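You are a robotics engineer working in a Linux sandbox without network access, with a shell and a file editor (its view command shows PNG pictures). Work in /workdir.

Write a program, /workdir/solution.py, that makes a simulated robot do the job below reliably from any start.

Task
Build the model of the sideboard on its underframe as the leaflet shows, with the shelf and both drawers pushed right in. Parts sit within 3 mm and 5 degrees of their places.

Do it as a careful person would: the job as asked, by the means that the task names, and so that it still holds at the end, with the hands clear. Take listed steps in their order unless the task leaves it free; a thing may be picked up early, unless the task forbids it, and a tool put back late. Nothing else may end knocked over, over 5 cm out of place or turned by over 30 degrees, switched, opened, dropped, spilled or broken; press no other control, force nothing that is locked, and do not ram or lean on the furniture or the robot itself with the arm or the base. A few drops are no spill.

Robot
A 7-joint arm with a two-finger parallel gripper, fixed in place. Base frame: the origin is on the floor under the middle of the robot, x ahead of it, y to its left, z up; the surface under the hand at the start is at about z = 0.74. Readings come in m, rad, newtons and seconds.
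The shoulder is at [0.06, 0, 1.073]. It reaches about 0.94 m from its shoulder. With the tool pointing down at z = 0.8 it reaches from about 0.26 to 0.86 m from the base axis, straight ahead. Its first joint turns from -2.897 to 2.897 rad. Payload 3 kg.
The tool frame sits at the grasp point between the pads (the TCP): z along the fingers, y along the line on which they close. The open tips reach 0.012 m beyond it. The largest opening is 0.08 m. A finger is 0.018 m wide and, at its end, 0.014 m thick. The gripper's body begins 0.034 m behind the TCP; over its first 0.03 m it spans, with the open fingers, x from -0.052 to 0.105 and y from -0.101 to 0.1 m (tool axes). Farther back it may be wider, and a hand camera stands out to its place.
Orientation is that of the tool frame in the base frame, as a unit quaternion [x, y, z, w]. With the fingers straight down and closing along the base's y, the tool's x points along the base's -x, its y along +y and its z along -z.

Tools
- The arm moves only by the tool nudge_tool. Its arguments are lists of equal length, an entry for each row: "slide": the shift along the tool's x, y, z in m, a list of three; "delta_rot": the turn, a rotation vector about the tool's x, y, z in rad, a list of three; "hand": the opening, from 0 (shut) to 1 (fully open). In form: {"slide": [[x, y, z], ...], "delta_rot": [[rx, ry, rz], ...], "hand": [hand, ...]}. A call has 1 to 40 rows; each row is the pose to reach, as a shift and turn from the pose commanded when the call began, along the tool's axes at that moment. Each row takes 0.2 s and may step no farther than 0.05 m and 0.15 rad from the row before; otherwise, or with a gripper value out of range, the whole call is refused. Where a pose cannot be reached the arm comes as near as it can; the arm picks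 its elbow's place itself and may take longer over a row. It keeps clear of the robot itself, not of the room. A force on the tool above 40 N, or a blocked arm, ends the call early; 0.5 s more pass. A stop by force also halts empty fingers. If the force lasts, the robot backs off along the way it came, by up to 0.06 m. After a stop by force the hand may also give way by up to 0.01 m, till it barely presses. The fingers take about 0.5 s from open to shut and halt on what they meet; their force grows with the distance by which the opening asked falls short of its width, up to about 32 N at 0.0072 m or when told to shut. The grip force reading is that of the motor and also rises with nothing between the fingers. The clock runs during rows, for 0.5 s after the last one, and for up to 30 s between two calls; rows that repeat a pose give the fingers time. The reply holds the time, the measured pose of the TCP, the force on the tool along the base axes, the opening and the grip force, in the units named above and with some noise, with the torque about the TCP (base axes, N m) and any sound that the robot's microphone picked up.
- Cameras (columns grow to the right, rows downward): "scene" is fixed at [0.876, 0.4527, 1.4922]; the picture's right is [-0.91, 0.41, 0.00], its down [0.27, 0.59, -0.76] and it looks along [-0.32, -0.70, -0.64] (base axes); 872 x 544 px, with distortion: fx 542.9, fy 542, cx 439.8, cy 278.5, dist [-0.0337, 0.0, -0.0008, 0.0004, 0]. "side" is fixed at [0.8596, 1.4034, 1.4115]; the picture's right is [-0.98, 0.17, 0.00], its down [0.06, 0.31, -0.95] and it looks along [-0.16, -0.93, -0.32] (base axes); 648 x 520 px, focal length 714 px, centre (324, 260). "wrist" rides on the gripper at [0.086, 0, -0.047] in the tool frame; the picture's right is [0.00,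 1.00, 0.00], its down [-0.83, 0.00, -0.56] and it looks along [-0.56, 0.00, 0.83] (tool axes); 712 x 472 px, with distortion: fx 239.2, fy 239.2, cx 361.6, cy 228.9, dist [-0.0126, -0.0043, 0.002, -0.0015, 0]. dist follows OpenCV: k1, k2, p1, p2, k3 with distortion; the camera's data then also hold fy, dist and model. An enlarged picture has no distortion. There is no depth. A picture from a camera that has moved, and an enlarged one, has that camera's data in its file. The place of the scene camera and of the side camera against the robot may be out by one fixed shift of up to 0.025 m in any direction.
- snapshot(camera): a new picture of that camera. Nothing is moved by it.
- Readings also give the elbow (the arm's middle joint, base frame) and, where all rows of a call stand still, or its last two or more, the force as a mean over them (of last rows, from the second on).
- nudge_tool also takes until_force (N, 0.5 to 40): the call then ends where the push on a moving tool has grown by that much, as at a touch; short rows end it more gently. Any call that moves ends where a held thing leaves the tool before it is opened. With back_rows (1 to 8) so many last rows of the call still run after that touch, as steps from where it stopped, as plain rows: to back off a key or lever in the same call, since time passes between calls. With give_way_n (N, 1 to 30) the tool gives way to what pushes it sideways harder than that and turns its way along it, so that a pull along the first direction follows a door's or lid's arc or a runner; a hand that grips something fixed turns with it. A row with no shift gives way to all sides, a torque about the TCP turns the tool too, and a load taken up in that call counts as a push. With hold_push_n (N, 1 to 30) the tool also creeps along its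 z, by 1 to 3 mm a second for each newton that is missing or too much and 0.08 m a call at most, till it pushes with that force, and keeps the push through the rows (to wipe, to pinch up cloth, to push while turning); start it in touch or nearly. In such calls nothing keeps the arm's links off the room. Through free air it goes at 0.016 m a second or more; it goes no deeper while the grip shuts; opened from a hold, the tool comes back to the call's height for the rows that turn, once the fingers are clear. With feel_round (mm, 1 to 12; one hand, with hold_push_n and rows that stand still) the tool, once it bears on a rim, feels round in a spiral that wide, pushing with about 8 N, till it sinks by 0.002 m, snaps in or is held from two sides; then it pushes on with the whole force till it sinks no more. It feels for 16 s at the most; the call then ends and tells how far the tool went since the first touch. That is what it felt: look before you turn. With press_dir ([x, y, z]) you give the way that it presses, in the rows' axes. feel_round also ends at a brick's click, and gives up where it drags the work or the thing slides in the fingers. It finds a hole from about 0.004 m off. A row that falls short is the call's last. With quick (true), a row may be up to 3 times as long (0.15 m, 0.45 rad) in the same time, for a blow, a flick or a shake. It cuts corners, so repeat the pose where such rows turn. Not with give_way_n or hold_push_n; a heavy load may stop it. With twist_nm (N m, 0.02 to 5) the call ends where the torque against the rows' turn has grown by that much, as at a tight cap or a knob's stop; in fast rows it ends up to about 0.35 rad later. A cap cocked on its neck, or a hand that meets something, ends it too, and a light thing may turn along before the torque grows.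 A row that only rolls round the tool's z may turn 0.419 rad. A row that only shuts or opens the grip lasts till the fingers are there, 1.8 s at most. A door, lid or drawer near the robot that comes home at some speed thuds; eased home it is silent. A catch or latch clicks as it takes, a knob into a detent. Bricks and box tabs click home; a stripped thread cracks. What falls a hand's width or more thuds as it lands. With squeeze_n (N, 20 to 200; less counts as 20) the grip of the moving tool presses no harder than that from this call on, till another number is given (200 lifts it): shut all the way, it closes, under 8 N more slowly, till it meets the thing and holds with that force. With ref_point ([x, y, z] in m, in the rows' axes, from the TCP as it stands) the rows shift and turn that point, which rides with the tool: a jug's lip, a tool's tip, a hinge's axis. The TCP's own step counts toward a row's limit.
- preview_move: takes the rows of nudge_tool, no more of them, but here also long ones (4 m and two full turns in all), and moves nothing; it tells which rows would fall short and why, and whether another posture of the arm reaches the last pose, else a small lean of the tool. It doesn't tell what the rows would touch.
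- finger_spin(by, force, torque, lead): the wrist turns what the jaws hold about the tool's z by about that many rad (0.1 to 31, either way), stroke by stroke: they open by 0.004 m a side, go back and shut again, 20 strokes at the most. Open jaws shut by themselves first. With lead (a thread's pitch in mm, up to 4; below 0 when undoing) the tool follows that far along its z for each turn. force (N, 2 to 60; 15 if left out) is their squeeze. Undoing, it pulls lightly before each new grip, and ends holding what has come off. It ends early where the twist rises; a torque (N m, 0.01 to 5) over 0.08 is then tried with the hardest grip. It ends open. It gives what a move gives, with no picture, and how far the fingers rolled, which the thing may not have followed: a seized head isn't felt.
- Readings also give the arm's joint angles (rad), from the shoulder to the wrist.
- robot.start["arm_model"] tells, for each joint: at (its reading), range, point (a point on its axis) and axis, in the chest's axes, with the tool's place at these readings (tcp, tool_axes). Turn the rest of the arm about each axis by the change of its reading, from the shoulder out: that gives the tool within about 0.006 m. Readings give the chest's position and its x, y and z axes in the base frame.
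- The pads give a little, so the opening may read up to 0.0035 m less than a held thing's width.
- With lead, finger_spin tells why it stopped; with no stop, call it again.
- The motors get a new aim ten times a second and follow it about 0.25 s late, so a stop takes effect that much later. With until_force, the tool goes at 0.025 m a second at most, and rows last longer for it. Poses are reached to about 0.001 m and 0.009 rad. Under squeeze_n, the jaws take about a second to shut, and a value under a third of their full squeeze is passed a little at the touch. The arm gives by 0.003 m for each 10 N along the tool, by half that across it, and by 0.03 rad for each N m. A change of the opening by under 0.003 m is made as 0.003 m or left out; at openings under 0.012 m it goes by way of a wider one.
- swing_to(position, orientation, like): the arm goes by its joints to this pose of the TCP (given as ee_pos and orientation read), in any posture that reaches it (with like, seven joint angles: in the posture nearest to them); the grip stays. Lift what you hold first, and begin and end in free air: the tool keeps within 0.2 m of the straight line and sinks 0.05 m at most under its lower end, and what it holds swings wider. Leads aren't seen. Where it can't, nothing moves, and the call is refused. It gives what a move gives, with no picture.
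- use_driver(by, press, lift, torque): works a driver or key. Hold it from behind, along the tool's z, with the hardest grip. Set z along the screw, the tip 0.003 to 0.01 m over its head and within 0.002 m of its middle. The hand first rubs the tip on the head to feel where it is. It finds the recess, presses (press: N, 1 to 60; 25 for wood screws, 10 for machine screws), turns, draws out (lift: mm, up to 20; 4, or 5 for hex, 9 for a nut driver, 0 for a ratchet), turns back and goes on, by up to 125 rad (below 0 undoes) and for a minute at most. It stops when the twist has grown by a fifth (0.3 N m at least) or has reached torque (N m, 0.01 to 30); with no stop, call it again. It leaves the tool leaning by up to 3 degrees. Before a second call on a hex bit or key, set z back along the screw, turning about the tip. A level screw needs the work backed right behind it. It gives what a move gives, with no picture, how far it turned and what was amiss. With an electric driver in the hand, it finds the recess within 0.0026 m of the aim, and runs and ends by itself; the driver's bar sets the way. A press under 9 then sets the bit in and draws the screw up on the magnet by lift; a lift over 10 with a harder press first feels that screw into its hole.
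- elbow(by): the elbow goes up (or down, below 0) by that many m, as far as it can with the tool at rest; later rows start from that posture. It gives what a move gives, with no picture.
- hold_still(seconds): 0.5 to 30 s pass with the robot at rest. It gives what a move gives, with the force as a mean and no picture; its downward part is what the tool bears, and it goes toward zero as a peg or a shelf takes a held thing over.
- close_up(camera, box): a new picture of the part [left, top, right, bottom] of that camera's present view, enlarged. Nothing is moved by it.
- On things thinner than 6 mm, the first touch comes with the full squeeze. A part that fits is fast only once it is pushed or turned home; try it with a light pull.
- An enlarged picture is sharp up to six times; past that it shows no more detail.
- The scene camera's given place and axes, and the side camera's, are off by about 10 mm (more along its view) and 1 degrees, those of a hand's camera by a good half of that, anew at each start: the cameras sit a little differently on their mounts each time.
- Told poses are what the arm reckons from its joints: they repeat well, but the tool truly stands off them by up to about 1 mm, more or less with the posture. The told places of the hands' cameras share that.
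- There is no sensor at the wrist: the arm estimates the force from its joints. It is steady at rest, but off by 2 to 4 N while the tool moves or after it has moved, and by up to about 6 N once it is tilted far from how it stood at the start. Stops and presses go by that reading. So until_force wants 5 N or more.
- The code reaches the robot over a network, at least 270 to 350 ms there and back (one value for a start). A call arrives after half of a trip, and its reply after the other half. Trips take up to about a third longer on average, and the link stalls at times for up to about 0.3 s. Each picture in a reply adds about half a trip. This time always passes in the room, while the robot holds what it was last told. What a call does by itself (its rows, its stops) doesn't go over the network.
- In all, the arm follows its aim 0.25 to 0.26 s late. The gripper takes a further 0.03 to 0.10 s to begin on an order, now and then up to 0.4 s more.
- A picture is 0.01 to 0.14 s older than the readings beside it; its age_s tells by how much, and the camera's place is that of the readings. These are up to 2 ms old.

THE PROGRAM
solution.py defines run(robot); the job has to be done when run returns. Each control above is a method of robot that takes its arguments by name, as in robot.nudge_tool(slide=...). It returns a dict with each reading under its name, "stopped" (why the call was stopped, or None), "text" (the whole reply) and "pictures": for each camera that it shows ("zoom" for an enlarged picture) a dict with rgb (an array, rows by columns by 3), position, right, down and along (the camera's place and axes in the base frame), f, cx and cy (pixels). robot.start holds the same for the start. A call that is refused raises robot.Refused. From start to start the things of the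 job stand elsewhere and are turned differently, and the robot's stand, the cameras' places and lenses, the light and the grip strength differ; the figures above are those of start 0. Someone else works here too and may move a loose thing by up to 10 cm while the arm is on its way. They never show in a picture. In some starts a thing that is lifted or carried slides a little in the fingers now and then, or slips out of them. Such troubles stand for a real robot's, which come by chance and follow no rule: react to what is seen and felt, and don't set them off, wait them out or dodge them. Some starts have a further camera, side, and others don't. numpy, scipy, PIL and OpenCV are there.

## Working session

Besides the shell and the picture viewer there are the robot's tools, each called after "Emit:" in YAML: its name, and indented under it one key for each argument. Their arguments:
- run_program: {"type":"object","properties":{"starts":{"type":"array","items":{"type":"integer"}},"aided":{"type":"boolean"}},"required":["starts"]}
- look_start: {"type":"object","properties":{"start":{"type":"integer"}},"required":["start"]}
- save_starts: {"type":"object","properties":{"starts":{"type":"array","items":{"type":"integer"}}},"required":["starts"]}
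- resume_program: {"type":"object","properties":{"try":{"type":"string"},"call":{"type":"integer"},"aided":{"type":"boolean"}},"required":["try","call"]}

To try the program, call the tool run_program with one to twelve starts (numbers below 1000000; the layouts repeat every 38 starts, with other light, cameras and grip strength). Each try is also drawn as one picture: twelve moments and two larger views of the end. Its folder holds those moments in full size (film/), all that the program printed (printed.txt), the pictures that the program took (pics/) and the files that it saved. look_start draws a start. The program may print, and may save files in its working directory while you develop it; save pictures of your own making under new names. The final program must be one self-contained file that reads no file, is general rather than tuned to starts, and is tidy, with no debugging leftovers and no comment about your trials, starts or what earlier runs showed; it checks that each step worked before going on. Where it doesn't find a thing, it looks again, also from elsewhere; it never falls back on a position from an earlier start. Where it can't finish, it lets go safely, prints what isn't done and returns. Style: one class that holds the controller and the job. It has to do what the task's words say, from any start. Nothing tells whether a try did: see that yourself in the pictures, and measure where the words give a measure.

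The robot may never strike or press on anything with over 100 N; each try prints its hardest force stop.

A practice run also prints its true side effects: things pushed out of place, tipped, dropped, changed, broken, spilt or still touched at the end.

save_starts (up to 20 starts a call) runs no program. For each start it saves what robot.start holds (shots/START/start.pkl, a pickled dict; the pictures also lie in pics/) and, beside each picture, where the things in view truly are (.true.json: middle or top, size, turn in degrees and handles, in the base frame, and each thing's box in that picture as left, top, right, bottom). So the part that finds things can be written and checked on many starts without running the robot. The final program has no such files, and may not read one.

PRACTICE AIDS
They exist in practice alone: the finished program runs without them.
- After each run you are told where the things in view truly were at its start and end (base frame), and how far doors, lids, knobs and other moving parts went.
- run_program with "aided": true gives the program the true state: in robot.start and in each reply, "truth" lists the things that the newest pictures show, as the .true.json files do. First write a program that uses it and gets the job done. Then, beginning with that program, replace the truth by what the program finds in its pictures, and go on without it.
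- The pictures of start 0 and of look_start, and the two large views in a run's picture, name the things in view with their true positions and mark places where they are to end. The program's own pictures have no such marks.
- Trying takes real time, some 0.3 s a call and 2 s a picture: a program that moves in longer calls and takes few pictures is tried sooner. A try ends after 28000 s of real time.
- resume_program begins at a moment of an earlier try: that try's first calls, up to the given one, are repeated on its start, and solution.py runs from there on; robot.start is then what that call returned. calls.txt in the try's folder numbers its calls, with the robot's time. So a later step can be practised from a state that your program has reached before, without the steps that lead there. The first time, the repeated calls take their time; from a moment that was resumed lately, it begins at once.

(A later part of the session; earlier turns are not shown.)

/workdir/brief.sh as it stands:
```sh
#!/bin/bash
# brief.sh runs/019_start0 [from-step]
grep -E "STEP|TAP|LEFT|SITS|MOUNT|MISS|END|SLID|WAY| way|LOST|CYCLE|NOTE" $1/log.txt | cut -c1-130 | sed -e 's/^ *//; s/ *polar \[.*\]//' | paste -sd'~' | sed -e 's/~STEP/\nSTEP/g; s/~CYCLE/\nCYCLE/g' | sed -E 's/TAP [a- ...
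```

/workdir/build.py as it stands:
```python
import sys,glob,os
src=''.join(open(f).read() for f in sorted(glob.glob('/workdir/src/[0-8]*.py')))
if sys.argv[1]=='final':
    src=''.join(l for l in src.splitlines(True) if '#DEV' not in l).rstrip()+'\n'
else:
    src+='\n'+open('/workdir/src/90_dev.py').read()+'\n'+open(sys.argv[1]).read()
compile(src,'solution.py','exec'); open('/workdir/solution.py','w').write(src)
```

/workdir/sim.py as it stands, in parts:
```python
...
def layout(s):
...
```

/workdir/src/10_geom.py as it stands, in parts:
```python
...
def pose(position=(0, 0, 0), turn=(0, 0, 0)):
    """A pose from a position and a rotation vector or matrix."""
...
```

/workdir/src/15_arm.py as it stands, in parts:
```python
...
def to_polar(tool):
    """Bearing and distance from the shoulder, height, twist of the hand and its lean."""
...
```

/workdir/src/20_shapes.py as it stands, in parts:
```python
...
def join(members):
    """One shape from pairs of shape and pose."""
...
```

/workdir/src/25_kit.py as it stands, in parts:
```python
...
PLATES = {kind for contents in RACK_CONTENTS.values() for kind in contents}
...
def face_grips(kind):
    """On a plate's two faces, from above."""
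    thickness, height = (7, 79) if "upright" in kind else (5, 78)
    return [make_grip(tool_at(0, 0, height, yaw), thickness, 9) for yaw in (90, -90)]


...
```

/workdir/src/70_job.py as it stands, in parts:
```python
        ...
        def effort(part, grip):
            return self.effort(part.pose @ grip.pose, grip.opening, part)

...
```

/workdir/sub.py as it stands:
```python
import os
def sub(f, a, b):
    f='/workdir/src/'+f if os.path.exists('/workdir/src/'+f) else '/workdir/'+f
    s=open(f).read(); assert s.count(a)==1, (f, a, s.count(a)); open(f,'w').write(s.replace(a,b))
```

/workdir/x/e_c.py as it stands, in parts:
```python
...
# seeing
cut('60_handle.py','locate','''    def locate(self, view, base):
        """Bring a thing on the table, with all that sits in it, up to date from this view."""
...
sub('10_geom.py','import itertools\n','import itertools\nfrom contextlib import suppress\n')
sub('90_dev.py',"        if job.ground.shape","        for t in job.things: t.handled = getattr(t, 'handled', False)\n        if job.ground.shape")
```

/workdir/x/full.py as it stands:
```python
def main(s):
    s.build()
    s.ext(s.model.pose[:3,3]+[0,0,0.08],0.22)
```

```bash
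cd /workdir; export OMP_NUM_THREADS=1; python3 sim.py 1 16 2>&1 | cut -c1-170 | head -70; cat > x/eff.py <<'EOF'
import sys; sys.argv=sys.argv[:1]+sys.argv[1:]
exec(open('sim.py').read().split("if __name__")[0])
for n in map(int,sys.argv[1].split(',')):
    j=layout(n)
    print(n,' '.join('%s:%.1f/%.2f'%(t.kind[0]+t.kind[-2:],min(j.effort(t.pose@g.pose,g.opening,t) for g in face_grips(t.kind)),to_polar(t.pose)[1]) for t in j.things if t.kind in PLATES and t.kind!='shelf'))
EOF
python3 x/eff.py 0,2,4,6,9,11,13
```

```text
16 T>take 18 polar [ 0.46  0.62  0.84 -0.13  0.   -0.  ] q [ 0.15  0.55  0.33  1.96 -0.27  0.67  0.31]
16 take 4 polar [ 0.46  0.62  0.8  -0.13  0.   -0.  ] q [ 0.17  0.65  0.29  1.94 -0.31  0.6   0.33]
16 take 8 polar [ 0.46  0.62  0.77 -0.13  0.   -0.  ] q [ 0.19  0.7   0.27  1.92 -0.33  0.56  0.35]
16 take 1 polar [ 0.46  0.62  0.77 -0.13  0.   -0.  ] q [ 0.19  0.7   0.27  1.92 -0.33  0.56  0.35]
16 take 6 polar [ 0.46  0.62  0.82 -0.13  0.   -0.  ] q [ 0.16  0.59  0.31  1.95 -0.29  0.64  0.32]
16 T>set_down 33 polar [-0.72  0.48  0.81 -0.38  0.   -0.  ] q [-0.63  0.32 -0.08  2.45  0.07  0.38  0.33]
16 set_down 3 polar [-0.72  0.48  0.79 -0.38 -0.   -0.  ] q [-0.64  0.4  -0.06  2.43  0.08  0.31  0.32]
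16 set_down 6 polar [-0.72  0.48  0.77 -0.38 -0.   -0.  ] q [-0.64  0.43 -0.06  2.42  0.09  0.29  0.32]
16 let_go 1 polar [-0.72  0.48  0.77 -0.38 -0.   -0.  ] q [-0.64  0.43 -0.06  2.42  0.09  0.29  0.32]
16 let_go 6 polar [-0.72  0.48  0.84 -0.38 -0.   -0.  ] q [-0.62  0.24 -0.09  2.46  0.05  0.45  0.34]
16 T>take 6 polar [-0.66  0.43  0.85 -0.43 -0.21 -0.44] q [ 0.04  0.18 -0.82  2.57 -2.    0.04  2.35]
   swivel [ 0.58  0.35 -1.16  2.86 -0.18 -0.28  0.8 ]
   swivel [ 0.47  0.29 -0.95  2.86  0.23 -0.28  0.45]
   swivel [ 0.28  0.25 -0.68  2.83  0.59 -0.3   0.14]
16 T>take 3 polar [-0.66  0.43  0.85 -0.43 -0.21 -0.44] q [ 0.2   0.28 -0.61  2.83  0.53 -0.33  0.2 ]
16 take 4 polar [-0.66  0.43  0.8  -0.43 -0.21 -0.44] q [-0.05  0.45 -0.41  2.79  0.31 -0.46  0.4 ]
16 take 7 polar [-0.66  0.43  0.78 -0.43 -0.21 -0.44] q [-0.11  0.53 -0.36  2.76  0.27 -0.52  0.45]
16 take 1 polar [-0.66  0.43  0.78 -0.43 -0.21 -0.44] q [-0.11  0.53 -0.36  2.76  0.27 -0.52  0.45]
16 take 6 polar [-0.66  0.43  0.83 -0.43 -0.21 -0.44] q [ 0.06  0.34 -0.5   2.82  0.41 -0.39  0.3 ]
16 T>sight 2 polar [-0.66  0.43  0.83 -0.43 -0.21 -0.44] q [ 0.06  0.34 -0.5   2.82  0.41 -0.39  0.3 ]
   swivel [-0.22  0.32 -0.17  2.78  0.69 -0.42  0.03]
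16 T>sight 2 polar [-0.57  0.41  0.87 -0.32 -0.15 -0.45] q [-0.07  0.13 -0.21  2.85  0.8  -0.33 -0.22]
   swivel [-0.46  0.14  0.19  2.82  0.95 -0.36 -0.37]
16 T>sight 2 polar [-0.47  0.4   0.93 -0.2  -0.09 -0.46] q [ 0.08 -0.04 -0.28  2.56  2.31 -0.28 -1.91]
   swivel [-1.17 -0.28  1.01  2.88  1.1  -0.   -0.56]
16 T>sight 8 polar [-0.15  0.35  0.92  0.2   0.1  -0.48] q [-0.58 -0.36  0.72  2.94  1.68  0.18 -1.52]
   swivel [-0.1  -0.27  0.22  2.92  1.67  0.02 -1.58]
16 T>sight 2 polar [-0.15  0.35  0.85  0.2   0.1  -0.48] q [-0.44  0.    0.4   2.71  2.57  0.08 -2.65]
   swivel [ 0.24  0.   -0.28  2.72  2.56  0.08 -2.64]
16 T>sight 2 polar [-0.15  0.35  0.82  0.2   0.1  -0.48] q [ 0.22  0.11 -0.28  2.7   2.66  0.17 -2.74]
16 slide_in 5 polar [-0.14  0.37  0.82  0.19  0.09 -0.48] q [ 0.21  0.15 -0.26  2.64  2.62  0.15 -2.69]
16 slide_in 2 polar [-0.14  0.37  0.82  0.19  0.09 -0.48] q [ 0.21  0.15 -0.25  2.63  2.61  0.15 -2.68]
16 slide_in 5 polar [-0.14  0.38  0.82  0.18  0.09 -0.48] q [ 0.21  0.17 -0.24  2.61  2.6   0.14 -2.66]
16 slide_in 14 polar [-0.12  0.43  0.82  0.16  0.08 -0.48] q [ 0.16  0.26 -0.16  2.47  2.49  0.09 -2.5 ]
16 let_go 1 polar [-0.12  0.43  0.82  0.16  0.08 -0.48] q [ 0.16  0.26 -0.16  2.47  2.49  0.09 -2.5 ]
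16 let_go 4 polar [-0.13  0.41  0.85  0.17  0.09 -0.48] q [ 0.15  0.14 -0.14  2.56  2.45  0.06 -2.47]
   swivel [ 0.56  0.15 -0.53  2.59  2.34  0.1  -2.31]
16 T>push_home 6 polar [-0.14  0.38  0.81  0.18  0.11 -0.57] q [ 0.64  0.22 -0.67  2.67  2.64  0.32 -2.64]
16 push_home 2 polar [-0.13  0.39  0.81  0.18  0.1  -0.57] q [ 0.63  0.24 -0.66  2.65  2.63  0.32 -2.62]
16 push_home 10 polar [-0.12  0.41  0.81  0.17  0.1  -0.57] q [ 0.62  0.28 -0.63  2.59  2.59  0.3  -2.55]
16 push_home 4 polar [-0.12  0.42  0.81  0.17  0.1  -0.57] q [ 0.61  0.29 -0.62  2.57  2.58  0.3  -2.53]
16 push_home 4 polar [-0.12  0.42  0.81  0.16  0.1  -0.57] q [ 0.6   0.31 -0.6   2.55  2.57  0.29 -2.51]
16 push_home 4 polar [-0.12  0.43  0.81  0.16  0.09 -0.57] q [ 0.6   0.32 -0.59  2.53  2.55  0.29 -2.49]
16 push_home 3 polar [-0.12  0.42  0.81  0.16  0.1  -0.57] q [ 0.6   0.31 -0.6   2.55  2.56  0.29 -2.51]
16 push_home 3 polar [-0.13  0.4   0.81  0.17  0.1  -0.57] q [ 0.62  0.27 -0.64  2.61  2.61  0.31 -2.58]
16 T>view_model 2 polar [-0.13  0.4   0.9   0.17  0.1  -0.57] q [ 0.66 -0.04 -0.67  2.62  2.51  0.02 -2.57]
   swivel [ 0.26 -0.04 -0.26  2.63  2.46  0.03 -2.5 ]
16 T>view_model 2 polar [-0.12  0.42  0.92  0.17  0.08 -0.45] q [ 0.89 -0.3  -0.81  2.97  1.26 -0.2  -1.3 ]
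   swivel [ 0.27 -0.12 -0.21  2.82  1.07 -0.03 -1.05]
16 T>view_model 7 polar [-0.1   0.48  0.93  0.14  0.   -0.  ] q [-0.48  0.03  0.38  2.44 -0.02  0.67 -0.13]
1 done 18 rows 2137 swivels 26 t 23 ['drawer', 'drawer']  15:room@T>level_shelf=0.008 15:room@T>sight=0.008 15:bar@T>sight=0.148 15:bar@T>push_home=0.168 15:reach@T>view_
0 ght:0.9/0.71 ght:0.9/0.74 uht:0.9/0.78 uht:2.9/0.81 uht:5.7/0.84 dor:0.1/0.58 dor:0.1/0.61 wel:0.1/0.65 nel:0.1/0.68 nel:0.1/0.72 wel:0.1/0.75
2 ght:0.9/0.70 ght:0.9/0.73 uht:0.9/0.75 uht:0.9/0.78 uht:3.1/0.81 dor:0.1/0.66 dor:0.1/0.70 wel:0.1/0.73 nel:0.1/0.76 nel:1.1/0.80 wel:3.9/0.83
4 ght:0.9/0.70 ght:0.9/0.74 uht:0.9/0.77 uht:2.0/0.80 uht:4.6/0.83 dor:0.1/0.66 dor:0.1/0.69 wel:0.1/0.72 nel:0.1/0.75 nel:0.1/0.78 wel:2.4/0.81
6 ght:0.9/0.66 ght:0.9/0.69 uht:0.9/0.71 uht:0.9/0.74 uht:0.9/0.77 dor:0.1/0.71 dor:0.1/0.74 wel:0.1/0.77 nel:1.7/0.81 nel:4.4/0.84 wel:7.1/0.87
9 ght:0.9/0.68 ght:0.9/0.72 uht:0.9/0.75 uht:1.0/0.79 uht:3.9/0.82 dor:0.1/0.57 dor:0.1/0.60 wel:0.1/0.64 nel:0.1/0.67 nel:0.1/0.70 wel:0.1/0.74
11 ght:0.9/0.73 ght:0.9/0.75 uht:0.9/0.77 uht:1.5/0.79 uht:3.5/0.82 dor:0.1/0.51 dor:0.1/0.55 wel:0.1/0.58 nel:0.1/0.62 nel:0.1/0.65 wel:0.1/0.69
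13 ght:0.9/0.60 ght:0.9/0.64 uht:0.9/0.67 uht:0.9/0.70 uht:0.9/0.73 dor:0.1/0.74 dor:0.1/0.75 wel:0.1/0.77 nel:0.1/0.79 nel:1.6/0.80 wel:3.2/0.82
```

```bash
cd /workdir; python3 build.py x/full.py; cp -r src old/src_028
```

```text
(no output)
```

Emit:
run_program:
  starts: [14,16,17,18,20,22,23,25,33,10,1,7]

```text
start 14: the program ran to its end; ended at 295 s after 141 calls; force stops 0; side effects: none; picture: runs/028_start14/film.png
truly, at the start (base frame, m): model underframe middle [0.438, 0.424, 0.762], turned -42.0 degrees; bottom board middle [0.231, 0.431, 0.746], turned -51.0 degrees; top board middle [0.146, 0.4, 0.746], turned -47.0 degrees; bottom board middle [0.516, 0.17, 0.746], turned 136.0 degrees; top board middle [0.438, 0.102, 0.746], turned -37.0 degrees; upright middle [0.206, 0.717, 0.801], turned -135.0 degrees; upright middle [0.231, 0.742, 0.801], turned -135.0 degrees; grooved upright middle [0.157, 0.667, 0.801], turned -135.0 degrees; grooved upright middle [0.181, 0.692, 0.801], turned -135.0 degrees; upright middle [0.255, 0.766, 0.801], turned -135.0 degrees; wide back panel middle [0.754, 0.139, 0.795], turned -51.0 degrees; narrow back panel middle [0.781, 0.161, 0.795], turned -51.0 degrees; narrow back panel middle [0.809, 0.183, 0.795], turned -51.0 degrees; wide back panel middle [0.836, 0.205, 0.795], turned -51.0 degrees; striped model door middle [0.699, 0.096, 0.795], turned -51.0 degrees; striped model door middle [0.726, 0.118, 0.795], turned -51.0 degrees
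truly, at the end (base frame, m): model underframe middle [0.439, 0.424, 0.762], turned -42.0 degrees; bottom board middle [0.454, 0.441, 0.781], turned 138.0 degrees; top board middle [0.146, 0.4, 0.746], turned -47.0 degrees; bottom board middle [0.424, 0.407, 0.781], turned -42.0 degrees; top board middle [0.438, 0.102, 0.746], turned -37.0 degrees; upright middle [0.381, 0.476, 0.83], turned 138.0 degrees; upright middle [0.318, 0.534, 0.83], turned 138.0 degrees; grooved upright middle [0.439, 0.424, 0.83], turned -42.0 degrees; grooved upright middle [0.497, 0.372, 0.83], turned 138.0 degrees; upright middle [0.56, 0.315, 0.83], turned 138.0 degrees; wide back panel middle [0.754, 0.139, 0.795], turned -51.0 degrees; narrow back panel middle [0.781, 0.161, 0.795], turned -51.0 degrees; narrow back panel middle [0.809, 0.183, 0.795], turned -51.0 degrees; wide back panel middle [0.836, 0.205, 0.795], turned -51.0 degrees; striped model door middle [0.699, 0.096, 0.795], turned -51.0 degrees; striped model door middle [0.726, 0.118, 0.795], turned -51.0 degrees
misplaced or self.has_slid()) and put_in(part, seat):
       ~~~~~~~~~^^^^^^^^^^^^
  File "solution.py", line 1226, in take
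    self.travel(within_reach(shifted(goal, UP * 0.07)), goal, within_reach(shifted(goal, UP * 0.08)))
    ~~~~~~~~~~~^^^^^^^^^^^^^^^^^^^^^^^^^^^^^^^^^^^^^^^^^^^^^^^^^^^^^^^^^^^^^^^^^^^^^^^^^^^^^^^^^^^^^^
  File "solution.py", line 953, in travel
    if not self.send(rows[:count]):
           ~~~~~~~~~^^^^^^^^^^^^^^
  File "solution.py", line 1725, in send
    g = rows[-1]; r = super().send(rows, free, **o); p = s.reply
        ~~~~^^^^
IndexError: list index out of range

start 16: the program ran to its end; ended at 126 s after 50 calls; force stops 0; side effects: none; picture: runs/028_start16/film.png
truly, at the start (base frame, m): model underframe middle [0.459, -0.375, 0.762], turned 46.0 degrees; bottom board middle [0.512, -0.094, 0.745], turned -131.0 degrees; top board middle [0.391, -0.054, 0.746], turned -135.0 degrees; bottom board middle [0.239, -0.38, 0.746], turned 34.0 degrees; top board middle [0.131, -0.346, 0.746], turned -135.0 degrees; upright middle [0.74, -0.099, 0.801], turned 129.0 degrees; upright middle [0.762, -0.127, 0.801], turned 129.0 degrees; grooved upright middle [0.696, -0.045, 0.801], turned 129.0 degrees; grooved upright middle [0.718, -0.072, 0.801], turned 129.0 degrees; upright middle [0.784, -0.154, 0.801], turned 129.0 degrees; wide back panel middle [0.234, -0.642, 0.795], turned -140.0 degrees; narrow back panel middle [0.257, -0.668, 0.795], turned -140.0 degrees; narrow back panel middle [0.279, -0.695, 0.795], turned -140.0 degrees; wide back panel middle [0.302, -0.722, 0.795], turned -140.0 degrees; striped model door middle [0.189, -0.588, 0.795], turned -140.0 degrees; striped model door middle [0.211, -0.615, 0.795], turned -140.0 degrees
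truly, at the end (base frame, m): model underframe middle [0.459, -0.376, 0.762], turned 46.0 degrees; bottom board middle [0.512, -0.094, 0.745], turned -131.0 degrees; top board middle [0.391, -0.054, 0.746], turned -135.0 degrees; bottom board middle [0.475, -0.392, 0.781], turned 46.0 degrees; top board middle [0.131, -0.346, 0.746], turned -135.0 degrees; upright middle [0.74, -0.099, 0.801], turned 129.0 degrees; upright middle [0.762, -0.127, 0.801], turned 129.0 degrees; grooved upright middle [0.696, -0.045, 0.801], turned 129.0 degrees; grooved upright middle [0.718, -0.072, 0.801], turned 129.0 degrees; upright middle [0.784, -0.154, 0.801], turned 129.0 degrees; wide back panel middle [0.234, -0.642, 0.795], turned -140.0 degrees; narrow back panel middle [0.257, -0.668, 0.795], turned -140.0 degrees; narrow back panel middle [0.279, -0.695, 0.795], turned -140.0 degrees; wide back panel middle [0.302, -0.722, 0.795], turned -140.0 degrees; striped model door middle [0.189, -0.588, 0.795], turned -140.0 degrees; striped model door middle [0.211, -0.615, 0.795], turned -140.0 degrees
misplaced or self.has_slid()) and put_in(part, seat):
       ~~~~~~~~~^^^^^^^^^^^^
  File "solution.py", line 1226, in take
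    self.travel(within_reach(shifted(goal, UP * 0.07)), goal, within_reach(shifted(goal, UP * 0.08)))
    ~~~~~~~~~~~^^^^^^^^^^^^^^^^^^^^^^^^^^^^^^^^^^^^^^^^^^^^^^^^^^^^^^^^^^^^^^^^^^^^^^^^^^^^^^^^^^^^^^
  File "solution.py", line 953, in travel
    if not self.send(rows[:count]):
           ~~~~~~~~~^^^^^^^^^^^^^^
  File "solution.py", line 1725, in send
    g = rows[-1]; r = super().send(rows, free, **o); p = s.reply
        ~~~~^^^^
IndexError: list index out of range

start 17: the program ran to its end; ended at 568 s after 275 calls; force stops 0; side effects: none; picture: runs/028_start17/film.png
truly, at the start (base frame, m): model underframe middle [0.68, 0.014, 0.762], turned -97.0 degrees; bottom board middle [0.517, 0.217, 0.746], turned -90.0 degrees; top board middle [0.422, 0.268, 0.746], turned -90.0 degrees; bottom board middle [0.531, -0.199, 0.746], turned 87.0 degrees; top board middle [0.431, -0.196, 0.745], turned 83.0 degrees; upright middle [0.645, 0.443, 0.801], turned 178.0 degrees; upright middle [0.68, 0.442, 0.801], turned 178.0 degrees; grooved upright middle [0.575, 0.445, 0.801], turned 178.0 degrees; grooved upright middle [0.61, 0.444, 0.801], turned 178.0 degrees; upright middle [0.715, 0.441, 0.801], turned 178.0 degrees; wide back panel middle [0.7, -0.36, 0.795], turned -95.0 degrees; narrow back panel middle [0.735, -0.363, 0.795], turned -95.0 degrees; narrow back panel middle [0.77, -0.367, 0.795], turned -95.0 degrees; wide back panel middle [0.805, -0.37, 0.795], turned -95.0 degrees; striped model door middle [0.63, -0.353, 0.795], turned -95.0 degrees; striped model door middle [0.665, -0.357, 0.795], turned -95.0 degrees
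truly, at the end (base frame, m): model underframe middle [0.68, 0.012, 0.762], turned -97.0 degrees; bottom board middle [0.703, 0.009, 0.781], turned 83.0 degrees; top board middle [0.422, 0.268, 0.746], turned -90.0 degrees; bottom board middle [0.658, 0.014, 0.781], turned -97.0 degrees; top board middle [0.431, -0.196, 0.745], turned 83.0 degrees; upright middle [0.69, 0.089, 0.83], turned 83.0 degrees; upright middle [0.7, 0.173, 0.83], turned 83.0 degrees; grooved upright middle [0.681, 0.011, 0.83], turned -97.0 degrees; grooved upright middle [0.671, -0.066, 0.83], turned 83.0 degrees; upright middle [0.661, -0.15, 0.83], turned 83.0 degrees; wide back panel middle [0.733, 0.126, 0.828], turned 83.0 degrees; narrow back panel middle [0.724, 0.046, 0.828], turned 83.0 degrees; narrow back panel middle [0.715, -0.032, 0.828], turned 83.0 degrees; wide back panel middle [0.722, -0.23, 0.786], turned 43.0 degrees; striped model door middle [0.631, -0.353, 0.795], turned -95.0 degrees; striped model door middle [0.665, -0.357, 0.795], turned -95.0 degrees
Stopped: the panel rack can't be made out. Not done: back panel, door, door, back top board, front top board, shelf, lower drawer, upper drawer.

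start 18: the program ran to its end; ended at 45 s after 19 calls; force stops 0; side effects: none; picture: runs/028_start18/film.png
truly, at the start (base frame, m): model underframe middle [0.591, -0.021, 0.762], turned -83.0 degrees; bottom board middle [0.437, 0.25, 0.746], turned -94.0 degrees; top board middle [0.323, 0.206, 0.746], turned -89.0 degrees; bottom board middle [0.403, -0.122, 0.746], turned 90.0 degrees; top board middle [0.332, -0.183, 0.746], turned -89.0 degrees; upright middle [0.667, 0.395, 0.801], turned 176.0 degrees; upright middle [0.702, 0.393, 0.801], turned 176.0 degrees; grooved upright middle [0.598, 0.399, 0.801], turned 176.0 degrees; grooved upright middle [0.632, 0.397, 0.801], turned 176.0 degrees; upright middle [0.737, 0.39, 0.801], turned 176.0 degrees; wide back panel middle [0.657, -0.399, 0.795], turned -92.0 degrees; narrow back panel middle [0.692, -0.401, 0.795], turned -92.0 degrees; narrow back panel middle [0.727, -0.402, 0.795], turned -92.0 degrees; wide back panel middle [0.762, -0.404, 0.795], turned -92.0 degrees; striped model door middle [0.587, -0.397, 0.795], turned -92.0 degrees; striped model door middle [0.622, -0.398, 0.795], turned -92.0 degrees
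truly, at the end (base frame, m): model underframe middle [0.591, -0.021, 0.762], turned -83.0 degrees; bottom board middle [0.437, 0.25, 0.746], turned -94.0 degrees; top board middle [0.323, 0.206, 0.746], turned -89.0 degrees; bottom board middle [0.403, -0.122, 0.746], turned 90.0 degrees; top board middle [0.332, -0.183, 0.746], turned -89.0 degrees; upright middle [0.667, 0.395, 0.801], turned 176.0 degrees; upright middle [0.702, 0.393, 0.801], turned 176.0 degrees; grooved upright middle [0.598, 0.399, 0.801], turned 176.0 degrees; grooved upright middle [0.632, 0.397, 0.801], turned 176.0 degrees; upright middle [0.737, 0.39, 0.801], turned 176.0 degrees; wide back panel middle [0.657, -0.399, 0.795], turned -92.0 degrees; narrow back panel middle [0.692, -0.401, 0.795], turned -92.0 degrees; narrow back panel middle [0.727, -0.402, 0.795], turned -92.0 degrees; wide back panel middle [0.762, -0.404, 0.795], turned -92.0 degrees; striped model door middle [0.587, -0.397, 0.795], turned -92.0 degrees; striped model door middle [0.622, -0.398, 0.795], turned -92.0 degrees
misplaced or self.has_slid()) and put_in(part, seat):
       ~~~~~~~~~^^^^^^^^^^^^
  File "solution.py", line 1226, in take
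    self.travel(within_reach(shifted(goal, UP * 0.07)), goal, within_reach(shifted(goal, UP * 0.08)))
    ~~~~~~~~~~~^^^^^^^^^^^^^^^^^^^^^^^^^^^^^^^^^^^^^^^^^^^^^^^^^^^^^^^^^^^^^^^^^^^^^^^^^^^^^^^^^^^^^^
  File "solution.py", line 953, in travel
    if not self.send(rows[:count]):
           ~~~~~~~~~^^^^^^^^^^^^^^
  File "solution.py", line 1725, in send
    g = rows[-1]; r = super().send(rows, free, **o); p = s.reply
        ~~~~^^^^
IndexError: list index out of range

start 20: the program ran to its end; ended at 105 s after 41 calls; force stops 0; side effects: none; picture: runs/028_start20/film.png
truly, at the start (base frame, m): model underframe middle [0.435, 0.44, 0.762], turned -19.0 degrees; bottom board middle [0.194, 0.449, 0.746], turned -46.0 degrees; top board middle [0.123, 0.393, 0.746], turned -45.0 degrees; bottom board middle [0.48, 0.179, 0.746], turned 134.0 degrees; top board middle [0.412, 0.124, 0.746], turned -40.0 degrees; upright middle [0.129, 0.708, 0.801], turned -133.0 degrees; upright middle [0.153, 0.733, 0.801], turned -133.0 degrees; grooved upright middle [0.081, 0.657, 0.801], turned -133.0 degrees; grooved upright middle [0.105, 0.682, 0.801], turned -133.0 degrees; upright middle [0.177, 0.759, 0.801], turned -133.0 degrees; wide back panel middle [0.754, 0.175, 0.795], turned -50.0 degrees; narrow back panel middle [0.781, 0.198, 0.795], turned -50.0 degrees; narrow back panel middle [0.807, 0.221, 0.795], turned -50.0 degrees; wide back panel middle [0.834, 0.244, 0.795], turned -50.0 degrees; striped model door middle [0.701, 0.13, 0.795], turned -50.0 degrees; striped model door middle [0.728, 0.153, 0.795], turned -50.0 degrees
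truly, at the end (base frame, m): model underframe middle [0.438, 0.441, 0.762], turned -19.0 degrees; bottom board middle [0.194, 0.449, 0.746], turned -46.0 degrees; top board middle [0.123, 0.393, 0.746], turned -45.0 degrees; bottom board middle [0.445, 0.462, 0.781], turned 161.0 degrees; top board middle [0.412, 0.124, 0.746], turned -40.0 degrees; upright middle [0.129, 0.708, 0.801], turned -133.0 degrees; upright middle [0.153, 0.733, 0.801], turned -133.0 degrees; grooved upright middle [0.081, 0.657, 0.801], turned -133.0 degrees; grooved upright middle [0.105, 0.682, 0.801], turned -133.0 degrees; upright middle [0.177, 0.759, 0.801], turned -133.0 degrees; wide back panel middle [0.754, 0.175, 0.795], turned -50.0 degrees; narrow back panel middle [0.781, 0.198, 0.795], turned -50.0 degrees; narrow back panel middle [0.807, 0.221, 0.795], turned -50.0 degrees; wide back panel middle [0.834, 0.244, 0.795], turned -50.0 degrees; striped model door middle [0.701, 0.13, 0.795], turned -50.0 degrees; striped model door middle [0.728, 0.153, 0.795], turned -50.0 degrees
misplaced or self.has_slid()) and put_in(part, seat):
       ~~~~~~~~~^^^^^^^^^^^^
  File "solution.py", line 1226, in take
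    self.travel(within_reach(shifted(goal, UP * 0.07)), goal, within_reach(shifted(goal, UP * 0.08)))
    ~~~~~~~~~~~^^^^^^^^^^^^^^^^^^^^^^^^^^^^^^^^^^^^^^^^^^^^^^^^^^^^^^^^^^^^^^^^^^^^^^^^^^^^^^^^^^^^^^
  File "solution.py", line 953, in travel
    if not self.send(rows[:count]):
           ~~~~~~~~~^^^^^^^^^^^^^^
  File "solution.py", line 1725, in send
    g = rows[-1]; r = super().send(rows, free, **o); p = s.reply
        ~~~~^^^^
IndexError: list index out of range

start 22: the program ran to its end; ended at 151 s after 63 calls; force stops 0; side effects: model upright is still touched; picture: runs/028_start22/film.png
truly, at the start (base frame, m): model underframe middle [0.599, -0.091, 0.762], turned -102.0 degrees; bottom board middle [0.427, 0.102, 0.746], turned -82.0 degrees; top board middle [0.335, 0.089, 0.746], turned -88.0 degrees; bottom board middle [0.438, -0.334, 0.746], turned 80.0 degrees; top board middle [0.323, -0.285, 0.746], turned -92.0 degrees; upright middle [0.665, 0.302, 0.801], turned 173.0 degrees; upright middle [0.699, 0.297, 0.801], turned 173.0 degrees; grooved upright middle [0.595, 0.311, 0.801], turned 173.0 degrees; grooved upright middle [0.63, 0.306, 0.801], turned 173.0 degrees; upright middle [0.734, 0.293, 0.801], turned 173.0 degrees; wide back panel middle [0.644, -0.489, 0.795], turned -92.0 degrees; narrow back panel middle [0.679, -0.49, 0.795], turned -92.0 degrees; narrow back panel middle [0.714, -0.492, 0.795], turned -92.0 degrees; wide back panel middle [0.748, -0.493, 0.795], turned -92.0 degrees; striped model door middle [0.574, -0.487, 0.795], turned -92.0 degrees; striped model door middle [0.609, -0.488, 0.795], turned -92.0 degrees
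truly, at the end (base frame, m): model underframe middle [0.599, -0.091, 0.762], turned -103.0 degrees; bottom board middle [0.622, -0.096, 0.781], turned 77.0 degrees; top board middle [0.335, 0.089, 0.746], turned -88.0 degrees; bottom board middle [0.577, -0.086, 0.781], turned -103.0 degrees; top board middle [0.323, -0.285, 0.746], turned -92.0 degrees; upright middle [0.665, 0.302, 0.801], turned 173.0 degrees; upright middle [0.699, 0.297, 0.801], turned 173.0 degrees; grooved upright middle [0.594, 0.311, 0.851], turned 172.0 degrees; grooved upright middle [0.63, 0.306, 0.801], turned 173.0 degrees; upright middle [0.734, 0.293, 0.801], turned 173.0 degrees; wide back panel middle [0.644, -0.489, 0.795], turned -92.0 degrees; narrow back panel middle [0.679, -0.49, 0.795], turned -92.0 degrees; narrow back panel middle [0.714, -0.492, 0.795], turned -92.0 degrees; wide back panel middle [0.748, -0.493, 0.795], turned -92.0 degrees; striped model door middle [0.574, -0.487, 0.795], turned -92.0 degrees; striped model door middle [0.609, -0.488, 0.795], turned -92.0 degrees
^^^^^^^^^^^^^^^^^^^^^^^
  File "solution.py", line 1262, in sight
    self.travel(self.carrying(base.pose @ shifted(seat, aside)), *[self.carrying(base.pose @ shifted(seat, way)) for way in then])
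    ~~~~~~~~~~~^^^^^^^^^^^^^^^^^^^^^^^^^^^^^^^^^^^^^^^^^^^^^^^^^^^^^^^^^^^^^^^^^^^^^^^^^^^^^^^^^^^^^^^^^^^^^^^^^^^^^^^^^^^^^^^^^^^
  File "solution.py", line 953, in travel
    if not self.send(rows[:count]):
           ~~~~~~~~~^^^^^^^^^^^^^^
  File "solution.py", line 1725, in send
    g = rows[-1]; r = super().send(rows, free, **o); p = s.reply
        ~~~~^^^^
IndexError: list index out of range

start 23: the program ran to its end; ended at 35 s after 15 calls; force stops 0; side effects: none; picture: runs/028_start23/film.png
truly, at the start (base frame, m): model underframe middle [0.46, 0.351, 0.762], turned -39.0 degrees; bottom board middle [0.234, 0.437, 0.746], turned -44.0 degrees; top board middle [0.179, 0.37, 0.745], turned -46.0 degrees; bottom board middle [0.489, 0.164, 0.746], turned 132.0 degrees; top board middle [0.448, 0.088, 0.746], turned -47.0 degrees; upright middle [0.21, 0.712, 0.801], turned -133.0 degrees; upright middle [0.234, 0.737, 0.801], turned -133.0 degrees; grooved upright middle [0.162, 0.66, 0.801], turned -133.0 degrees; grooved upright middle [0.186, 0.686, 0.801], turned -133.0 degrees; upright middle [0.258, 0.763, 0.801], turned -133.0 degrees; wide back panel middle [0.802, 0.173, 0.795], turned -50.0 degrees; narrow back panel middle [0.829, 0.196, 0.795], turned -50.0 degrees; narrow back panel middle [0.855, 0.219, 0.795], turned -50.0 degrees; wide back panel middle [0.882, 0.241, 0.795], turned -50.0 degrees; striped model door middle [0.749, 0.128, 0.795], turned -50.0 degrees; striped model door middle [0.775, 0.151, 0.795], turned -50.0 degrees
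truly, at the end (base frame, m): model underframe middle [0.46, 0.351, 0.762], turned -39.0 degrees; bottom board middle [0.234, 0.437, 0.746], turned -44.0 degrees; top board middle [0.179, 0.37, 0.745], turned -46.0 degrees; bottom board middle [0.489, 0.164, 0.746], turned 132.0 degrees; top board middle [0.448, 0.088, 0.746], turned -47.0 degrees; upright middle [0.21, 0.712, 0.801], turned -133.0 degrees; upright middle [0.234, 0.737, 0.801], turned -133.0 degrees; grooved upright middle [0.162, 0.66, 0.801], turned -133.0 degrees; grooved upright middle [0.186, 0.686, 0.801], turned -133.0 degrees; upright middle [0.258, 0.763, 0.801], turned -133.0 degrees; wide back panel middle [0.802, 0.173, 0.795], turned -50.0 degrees; narrow back panel middle [0.829, 0.196, 0.795], turned -50.0 degrees; narrow back panel middle [0.855, 0.219, 0.795], turned -50.0 degrees; wide back panel middle [0.882, 0.241, 0.795], turned -50.0 degrees; striped model door middle [0.749, 0.128, 0.795], turned -50.0 degrees; striped model door middle [0.775, 0.151, 0.795], turned -50.0 degrees
ild
    self.survey()
    ~~~~~~~~~~~^^
  File "solution.py", line 1717, in survey
    if s.model is None: super().survey(); s.ck('surveyed')
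                        ~~~~~~~~~~~~~~^^
  File "solution.py", line 1081, in survey
    self.travel(from_polar(bearing + turn, *rest))
    ~~~~~~~~~~~^^^^^^^^^^^^^^^^^^^^^^^^^^^^^^^^^^^
  File "solution.py", line 953, in travel
    if not self.send(rows[:count]):
           ~~~~~~~~~^^^^^^^^^^^^^^
  File "solution.py", line 1725, in send
    g = rows[-1]; r = super().send(rows, free, **o); p = s.reply
        ~~~~^^^^
IndexError: list index out of range

start 25: the program ran to its end; ended at 36 s after 16 calls; force stops 0; side effects: none; picture: runs/028_start25/film.png
truly, at the start (base frame, m): model underframe middle [0.561, 0.338, 0.762], turned -71.0 degrees; bottom board middle [0.279, 0.385, 0.746], turned -42.0 degrees; top board middle [0.256, 0.285, 0.746], turned -40.0 degrees; bottom board middle [0.577, 0.091, 0.746], turned 134.0 degrees; top board middle [0.545, 0.031, 0.746], turned -45.0 degrees; upright middle [0.315, 0.669, 0.801], turned -136.0 degrees; upright middle [0.34, 0.693, 0.801], turned -136.0 degrees; grooved upright middle [0.264, 0.62, 0.801], turned -136.0 degrees; grooved upright middle [0.29, 0.645, 0.801], turned -136.0 degrees; upright middle [0.365, 0.718, 0.801], turned -136.0 degrees; wide back panel middle [0.823, 0.077, 0.795], turned -38.0 degrees; narrow back panel middle [0.844, 0.105, 0.795], turned -38.0 degrees; narrow back panel middle [0.865, 0.133, 0.795], turned -38.0 degrees; wide back panel middle [0.887, 0.16, 0.795], turned -38.0 degrees; striped model door middle [0.78, 0.022, 0.795], turned -38.0 degrees; striped model door middle [0.801, 0.049, 0.795], turned -38.0 degrees
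truly, at the end (base frame, m): model underframe middle [0.561, 0.338, 0.762], turned -71.0 degrees; bottom board middle [0.279, 0.385, 0.746], turned -42.0 degrees; top board middle [0.256, 0.285, 0.746], turned -40.0 degrees; bottom board middle [0.577, 0.091, 0.746], turned 134.0 degrees; top board middle [0.545, 0.031, 0.746], turned -45.0 degrees; upright middle [0.315, 0.669, 0.801], turned -136.0 degrees; upright middle [0.34, 0.693, 0.801], turned -136.0 degrees; grooved upright middle [0.264, 0.62, 0.801], turned -136.0 degrees; grooved upright middle [0.29, 0.645, 0.801], turned -136.0 degrees; upright middle [0.365, 0.718, 0.801], turned -136.0 degrees; wide back panel middle [0.823, 0.077, 0.795], turned -38.0 degrees; narrow back panel middle [0.844, 0.105, 0.795], turned -38.0 degrees; narrow back panel middle [0.865, 0.133, 0.795], turned -38.0 degrees; wide back panel middle [0.887, 0.16, 0.795], turned -38.0 degrees; striped model door middle [0.78, 0.022, 0.795], turned -38.0 degrees; striped model door middle [0.801, 0.049, 0.795], turned -38.0 degrees
ild
    self.survey()
    ~~~~~~~~~~~^^
  File "solution.py", line 1717, in survey
    if s.model is None: super().survey(); s.ck('surveyed')
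                        ~~~~~~~~~~~~~~^^
  File "solution.py", line 1081, in survey
    self.travel(from_polar(bearing + turn, *rest))
    ~~~~~~~~~~~^^^^^^^^^^^^^^^^^^^^^^^^^^^^^^^^^^^
  File "solution.py", line 953, in travel
    if not self.send(rows[:count]):
           ~~~~~~~~~^^^^^^^^^^^^^^
  File "solution.py", line 1725, in send
    g = rows[-1]; r = super().send(rows, free, **o); p = s.reply
        ~~~~^^^^
IndexError: list index out of range

start 33: the program ran to its end; ended at 31 s after 13 calls; force stops 0; side effects: none; picture: runs/028_start33/film.png
truly, at the start (base frame, m): model underframe middle [0.479, -0.161, 0.762], turned -95.0 degrees; bottom board middle [0.373, 0.054, 0.746], turned -87.0 degrees; top board middle [0.282, 0.073, 0.746], turned -88.0 degrees; bottom board middle [0.365, -0.329, 0.746], turned 89.0 degrees; top board middle [0.28, -0.327, 0.746], turned -85.0 degrees; upright middle [0.599, 0.215, 0.801], turned 169.0 degrees; upright middle [0.634, 0.208, 0.801], turned 169.0 degrees; grooved upright middle [0.531, 0.228, 0.801], turned 169.0 degrees; grooved upright middle [0.565, 0.221, 0.801], turned 169.0 degrees; upright middle [0.668, 0.201, 0.801], turned 169.0 degrees; wide back panel middle [0.56, -0.549, 0.795], turned -98.0 degrees; narrow back panel middle [0.595, -0.554, 0.795], turned -98.0 degrees; narrow back panel middle [0.63, -0.558, 0.795], turned -98.0 degrees; wide back panel middle [0.665, -0.563, 0.795], turned -98.0 degrees; striped model door middle [0.491, -0.54, 0.795], turned -98.0 degrees; striped model door middle [0.526, -0.544, 0.795], turned -98.0 degrees
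truly, at the end (base frame, m): model underframe middle [0.479, -0.161, 0.762], turned -95.0 degrees; bottom board middle [0.373, 0.054, 0.746], turned -87.0 degrees; top board middle [0.282, 0.073, 0.746], turned -88.0 degrees; bottom board middle [0.365, -0.329, 0.746], turned 89.0 degrees; top board middle [0.28, -0.327, 0.746], turned -85.0 degrees; upright middle [0.599, 0.215, 0.801], turned 169.0 degrees; upright middle [0.634, 0.208, 0.801], turned 169.0 degrees; grooved upright middle [0.531, 0.228, 0.801], turned 169.0 degrees; grooved upright middle [0.565, 0.221, 0.801], turned 169.0 degrees; upright middle [0.668, 0.201, 0.801], turned 169.0 degrees; wide back panel middle [0.56, -0.549, 0.795], turned -98.0 degrees; narrow back panel middle [0.595, -0.554, 0.795], turned -98.0 degrees; narrow back panel middle [0.63, -0.558, 0.795], turned -98.0 degrees; wide back panel middle [0.665, -0.563, 0.795], turned -98.0 degrees; striped model door middle [0.491, -0.54, 0.795], turned -98.0 degrees; striped model door middle [0.526, -0.544, 0.795], turned -98.0 degrees
ild
    self.survey()
    ~~~~~~~~~~~^^
  File "solution.py", line 1717, in survey
    if s.model is None: super().survey(); s.ck('surveyed')
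                        ~~~~~~~~~~~~~~^^
  File "solution.py", line 1081, in survey
    self.travel(from_polar(bearing + turn, *rest))
    ~~~~~~~~~~~^^^^^^^^^^^^^^^^^^^^^^^^^^^^^^^^^^^
  File "solution.py", line 953, in travel
    if not self.send(rows[:count]):
           ~~~~~~~~~^^^^^^^^^^^^^^
  File "solution.py", line 1725, in send
    g = rows[-1]; r = super().send(rows, free, **o); p = s.reply
        ~~~~^^^^
IndexError: list index out of range

start 10: the program ran to its end; ended at 227 s after 126 calls; force stops 0; side effects: none; picture: runs/028_start10/film.png
truly, at the start (base frame, m): model underframe middle [0.461, -0.285, 0.762], turned -135.0 degrees; bottom board middle [0.455, -0.051, 0.746], turned -134.0 degrees; top board middle [0.418, 0.027, 0.746], turned -135.0 degrees; bottom board middle [0.192, -0.317, 0.746], turned 45.0 degrees; top board middle [0.116, -0.277, 0.746], turned -131.0 degrees; upright middle [0.738, -0.142, 0.801], turned 131.0 degrees; upright middle [0.761, -0.168, 0.801], turned 131.0 degrees; grooved upright middle [0.692, -0.089, 0.801], turned 131.0 degrees; grooved upright middle [0.715, -0.115, 0.801], turned 131.0 degrees; upright middle [0.784, -0.194, 0.801], turned 131.0 degrees; wide back panel middle [0.144, -0.603, 0.795], turned -112.0 degrees; narrow back panel middle [0.176, -0.616, 0.795], turned -112.0 degrees; narrow back panel middle [0.209, -0.629, 0.795], turned -112.0 degrees; wide back panel middle [0.241, -0.642, 0.795], turned -112.0 degrees; striped model door middle [0.079, -0.577, 0.795], turned -112.0 degrees; striped model door middle [0.111, -0.59, 0.795], turned -112.0 degrees
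truly, at the end (base frame, m): model underframe middle [0.461, -0.286, 0.762], turned -135.0 degrees; bottom board middle [0.445, -0.271, 0.781], turned -135.0 degrees; top board middle [0.418, 0.027, 0.746], turned -135.0 degrees; bottom board middle [0.477, -0.303, 0.781], turned 45.0 degrees; top board middle [0.116, -0.277, 0.746], turned -131.0 degrees; upright middle [0.738, -0.142, 0.801], turned 131.0 degrees; upright middle [0.761, -0.168, 0.801], turned 131.0 degrees; grooved upright middle [0.692, -0.089, 0.801], turned 131.0 degrees; grooved upright middle [0.715, -0.115, 0.801], turned 131.0 degrees; upright middle [0.784, -0.194, 0.801], turned 131.0 degrees; wide back panel middle [0.144, -0.603, 0.795], turned -112.0 degrees; narrow back panel middle [0.176, -0.616, 0.795], turned -112.0 degrees; narrow back panel middle [0.209, -0.629, 0.795], turned -112.0 degrees; wide back panel middle [0.241, -0.642, 0.795], turned -112.0 degrees; striped model door middle [0.079, -0.577, 0.795], turned -112.0 degrees; striped model door middle [0.111, -0.59, 0.795], turned -112.0 degrees
Stopped: a bottom board could not be put in. Not done: front bottom board, grooved upright, grooved upright, upright, upright, upright, back panel, back panel, back panel, back panel, door, door, back top board, front top board, shelf, lower drawer, upper drawer.

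start 1: the program ran to its end; ended at 136 s after 56 calls; force stops 0; side effects: none; picture: runs/028_start1/film.png
truly, at the start (base frame, m): model underframe middle [0.552, -0.007, 0.762], turned -87.0 degrees; bottom board middle [0.41, 0.226, 0.746], turned -92.0 degrees; top board middle [0.34, 0.195, 0.746], turned -90.0 degrees; bottom board middle [0.42, -0.233, 0.746], turned 86.0 degrees; top board middle [0.315, -0.184, 0.745], turned 83.0 degrees; upright middle [0.555, 0.395, 0.801], turned 174.0 degrees; upright middle [0.59, 0.391, 0.801], turned 174.0 degrees; grooved upright middle [0.485, 0.402, 0.801], turned 174.0 degrees; grooved upright middle [0.52, 0.398, 0.801], turned 174.0 degrees; upright middle [0.625, 0.388, 0.801], turned 174.0 degrees; wide back panel middle [0.603, -0.383, 0.795], turned -101.0 degrees; narrow back panel middle [0.637, -0.389, 0.795], turned -101.0 degrees; narrow back panel middle [0.672, -0.396, 0.795], turned -101.0 degrees; wide back panel middle [0.706, -0.403, 0.795], turned -101.0 degrees; striped model door middle [0.534, -0.37, 0.795], turned -101.0 degrees; striped model door middle [0.568, -0.376, 0.795], turned -101.0 degrees
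truly, at the end (base frame, m): model underframe middle [0.553, -0.007, 0.762], turned -87.0 degrees; bottom board middle [0.575, -0.006, 0.781], turned 93.0 degrees; top board middle [0.34, 0.195, 0.746], turned -90.0 degrees; bottom board middle [0.418, -0.208, 0.752], turned 112.0 degrees; top board middle [0.315, -0.184, 0.746], turned 83.0 degrees; upright middle [0.555, 0.395, 0.801], turned 174.0 degrees; upright middle [0.59, 0.391, 0.801], turned 174.0 degrees; grooved upright middle [0.485, 0.402, 0.801], turned 174.0 degrees; grooved upright middle [0.52, 0.398, 0.801], turned 174.0 degrees; upright middle [0.625, 0.388, 0.801], turned 174.0 degrees; wide back panel middle [0.603, -0.383, 0.795], turned -101.0 degrees; narrow back panel middle [0.637, -0.389, 0.795], turned -101.0 degrees; narrow back panel middle [0.672, -0.396, 0.795], turned -101.0 degrees; wide back panel middle [0.706, -0.403, 0.795], turned -101.0 degrees; striped model door middle [0.534, -0.37, 0.795], turned -101.0 degrees; striped model door middle [0.568, -0.376, 0.795], turned -101.0 degrees
^^^^^^^^^^^
  File "solution.py", line 1456, in recover
    self.seek(part, *[where for where in (origin, seated) if norm((where - part.pose)[:2, 3]) < 0.05])
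    ~~~~~~~~~^^^^^^^^^^^^^^^^^^^^^^^^^^^^^^^^^^^^^^^^^^^^^^^^^^^^^^^^^^^^^^^^^^^^^^^^^^^^^^^^^^^^^^^^^
  File "solution.py", line 1148, in seek
    pickle.dump((views, self.things, self.things.index(base), likely, self.table), open('seek%04d.pkl' % self.robot.n, 'wb'))  #DEV
                                     ~~~~~~~~~~~~~~~~~^^^^^^
ValueError: The truth value of an array with more than one element is ambiguous. Use a.any() or a.all()

start 7: the program ran to its end; ended at 43 s after 18 calls; force stops 0; side effects: none; picture: runs/028_start7/film.png
truly, at the start (base frame, m): model underframe middle [0.544, -0.03, 0.762], turned -87.0 degrees; bottom board middle [0.421, 0.204, 0.746], turned -90.0 degrees; top board middle [0.34, 0.199, 0.746], turned -89.0 degrees; bottom board middle [0.416, -0.249, 0.746], turned 87.0 degrees; top board middle [0.318, -0.219, 0.746], turned -87.0 degrees; upright middle [0.549, 0.401, 0.801], turned 178.0 degrees; upright middle [0.584, 0.4, 0.801], turned 178.0 degrees; grooved upright middle [0.479, 0.404, 0.801], turned 178.0 degrees; grooved upright middle [0.514, 0.403, 0.801], turned 178.0 degrees; upright middle [0.619, 0.398, 0.801], turned 178.0 degrees; wide back panel middle [0.564, -0.386, 0.795], turned -94.0 degrees; narrow back panel middle [0.599, -0.388, 0.795], turned -94.0 degrees; narrow back panel middle [0.634, -0.391, 0.795], turned -94.0 degrees; wide back panel middle [0.669, -0.393, 0.795], turned -94.0 degrees; striped model door middle [0.494, -0.382, 0.795], turned -94.0 degrees; striped model door middle [0.529, -0.384, 0.795], turned -94.0 degrees
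truly, at the end (base frame, m): model underframe middle [0.544, -0.03, 0.762], turned -87.0 degrees; bottom board middle [0.421, 0.204, 0.746], turned -90.0 degrees; top board middle [0.34, 0.199, 0.746], turned -89.0 degrees; bottom board middle [0.416, -0.249, 0.746], turned 87.0 degrees; top board middle [0.318, -0.219, 0.746], turned -87.0 degrees; upright middle [0.549, 0.401, 0.801], turned 178.0 degrees; upright middle [0.584, 0.4, 0.801], turned 178.0 degrees; grooved upright middle [0.479, 0.404, 0.801], turned 178.0 degrees; grooved upright middle [0.514, 0.403, 0.801], turned 178.0 degrees; upright middle [0.619, 0.398, 0.801], turned 178.0 degrees; wide back panel middle [0.564, -0.386, 0.795], turned -94.0 degrees; narrow back panel middle [0.599, -0.388, 0.795], turned -94.0 degrees; narrow back panel middle [0.634, -0.391, 0.795], turned -94.0 degrees; wide back panel middle [0.669, -0.393, 0.795], turned -94.0 degrees; striped model door middle [0.494, -0.382, 0.795], turned -94.0 degrees; striped model door middle [0.529, -0.384, 0.795], turned -94.0 degrees
ild
    self.survey()
    ~~~~~~~~~~~^^
  File "solution.py", line 1717, in survey
    if s.model is None: super().survey(); s.ck('surveyed')
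                        ~~~~~~~~~~~~~~^^
  File "solution.py", line 1081, in survey
    self.travel(from_polar(bearing + turn, *rest))
    ~~~~~~~~~~~^^^^^^^^^^^^^^^^^^^^^^^^^^^^^^^^^^^
  File "solution.py", line 953, in travel
    if not self.send(rows[:count]):
           ~~~~~~~~~^^^^^^^^^^^^^^
  File "solution.py", line 1725, in send
    g = rows[-1]; r = super().send(rows, free, **o); p = s.reply
        ~~~~^^^^
IndexError: list index out of range
```

```bash
cd /workdir; python3 - <<'EOF'
from sub import sub
sub('90_dev.py','''        g = rows[-1]; r =''','''        if not rows: return True
        g = rows[-1]; r =''')
sub('60_handle.py','self.things.index(base)','[t is base for t in self.things].index(True)')
EOF
./brief.sh runs/028_start17 0 600; ./brief.sh runs/028_start10 0 900; ./brief.sh runs/028_start1;  ./brief.sh runs/028_start14; grep -h "swivel" runs/028_start{10,14,16,17,18,7,33}/log.txt | cut -c1-190 | head -14
```

```text
STEP 0 back bottom board~e 0.11~T 8 -0.2~T 8 at 1.3 0 left -3.0~LEFT 0.5~off 0.2 sup 0.93
STEP 1 front bottom board~e 0.09~T 8 -2.4~LEFT 0.3~off 1.4 sup 0.95
STEP 2 grooved upright~e 0.86~T 10.5 -2.3~LEFT 0.3~off 0.9 sup 0.71
STEP 3 grooved upright~e 0.86~T 10.5 -3.0~LEFT 0.0~off 0.3 sup 0.69
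STEP 4 upright~e 0.86~T 10.5 -2.3~LEFT 0.9~off 0.2 sup 0.69
STEP 5 upright~e 0.87~T 10.5 -2.6~LEFT 0.5~off 0.8 sup 0.61
STEP 6 upright~e 0.35~T 10.5 -3.0~LEFT 0.5~off 0.3 sup 0.72
STEP 7 back panel~e 0.11~T 92 -2.6~T 6 -2.7~LEFT 0.1~off 0.5 sup 0.99
STEP 8 back panel~e 0.12~T 92 -3.7~T 6 -3.1~LEFT -0.1~off 0.1 sup 0.95
STEP 9 back panel~e 1.15~T 92 -3.1~T 6 -3.4~LEFT 0.2~off 0.4 sup 0.99
STEP 10 back panel~e 3.80~NOTE near effort 0.52 [0.00 0.00 88.00 | 3114.7 -0 410.1] [-0.46  0.83  0.83  3.51  0.09 -0.24]~NOTE seek panel rack 0.75 [716.73 -359.96 739.55 | -0.3 4.1 -95.8]~NOTE seek panel rack 0.74 [716.85 -359.90 739.19 | -1.1 3 -96.2]~NOTE seek panel rack 0.74 [716.97 -360.00 739.08 | -0.6 2.7 -95.3]~NOTE seek panel rack 0.75 [716.82 -359.97 739.20 | 0.1 3.6 -95.7]~NOTE seek panel rack 0.74 [716.74 -359.93 739.38 | 0.5 3.7 -94.8]~NOTE seek panel rack 0.74 [716.89 -359.87 739.34 | -0.7 3.4 -95.8]~END real 1011
STEP 0 back bottom board~e 0.10~T 8 -3.0~LEFT 0.5~off 0.9 sup 0.94
STEP 1 front bottom board~e 0.07~T 8 -3.1~LEFT -0.5~off 2.5 sup 0.94~e 5.09~e 4.99~e 4.94~e 4.91~e 4.89~e 4.86~e 4.85~e 4.84~e 4.82~e 4.80~e 4.80~e 4.80~e 4.78~END real 376
STEP 0 back bottom board~e 0.10~T 8 -2.7~LEFT 0.9~off 0.2 sup 0.90
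STEP 1 front bottom board~e 0.08~LOST stopped in row 8: the held thing left the tool; the commanded pose is now the measured one~self.travel(self.carrying(base.pose @ shifted(seat, aside)), *[self.carrying(base.pose @ shifted(seat, way)) for way in then])~END real 218
STEP 0 back bottom board~e 0.10~T 8 -2.5~LEFT 0.8~off 0.2 sup 0.93
STEP 1 front bottom board~e 0.08~T 8 -2.6~LEFT 0.2~off 1.4 sup 0.93
STEP 2 grooved upright~e 0.87~T 10.5 -2.6~LEFT 0.2~off 0.7 sup 0.79
STEP 3 grooved upright~e 0.87~T 10.5 -3.3~LEFT 0.0~off 0.5 sup 0.77
STEP 4 upright~e 0.87~T 10.5 -3.2~LEFT 0.3~off 0.6 sup 0.73
STEP 5 upright~e 0.87~T 10.5 -2.7~LEFT 0.4~off 0.4 sup 0.75
STEP 6 upright~e 0.32~T 10.5 -3.0~LEFT 0.3~off 0.5 sup 0.73
STEP 7 back panel~e 0.11~END real 511
     swivel [ 0.12 -0.53 -0.16  2.72 -0.12  0.78 -1.59] [ 0.12 -0.53 -0.17  2.72 -0.13  0.78 -1.58] [-0.23 -0.09 0.38 | 0.9 3.3 -1.2] 
```

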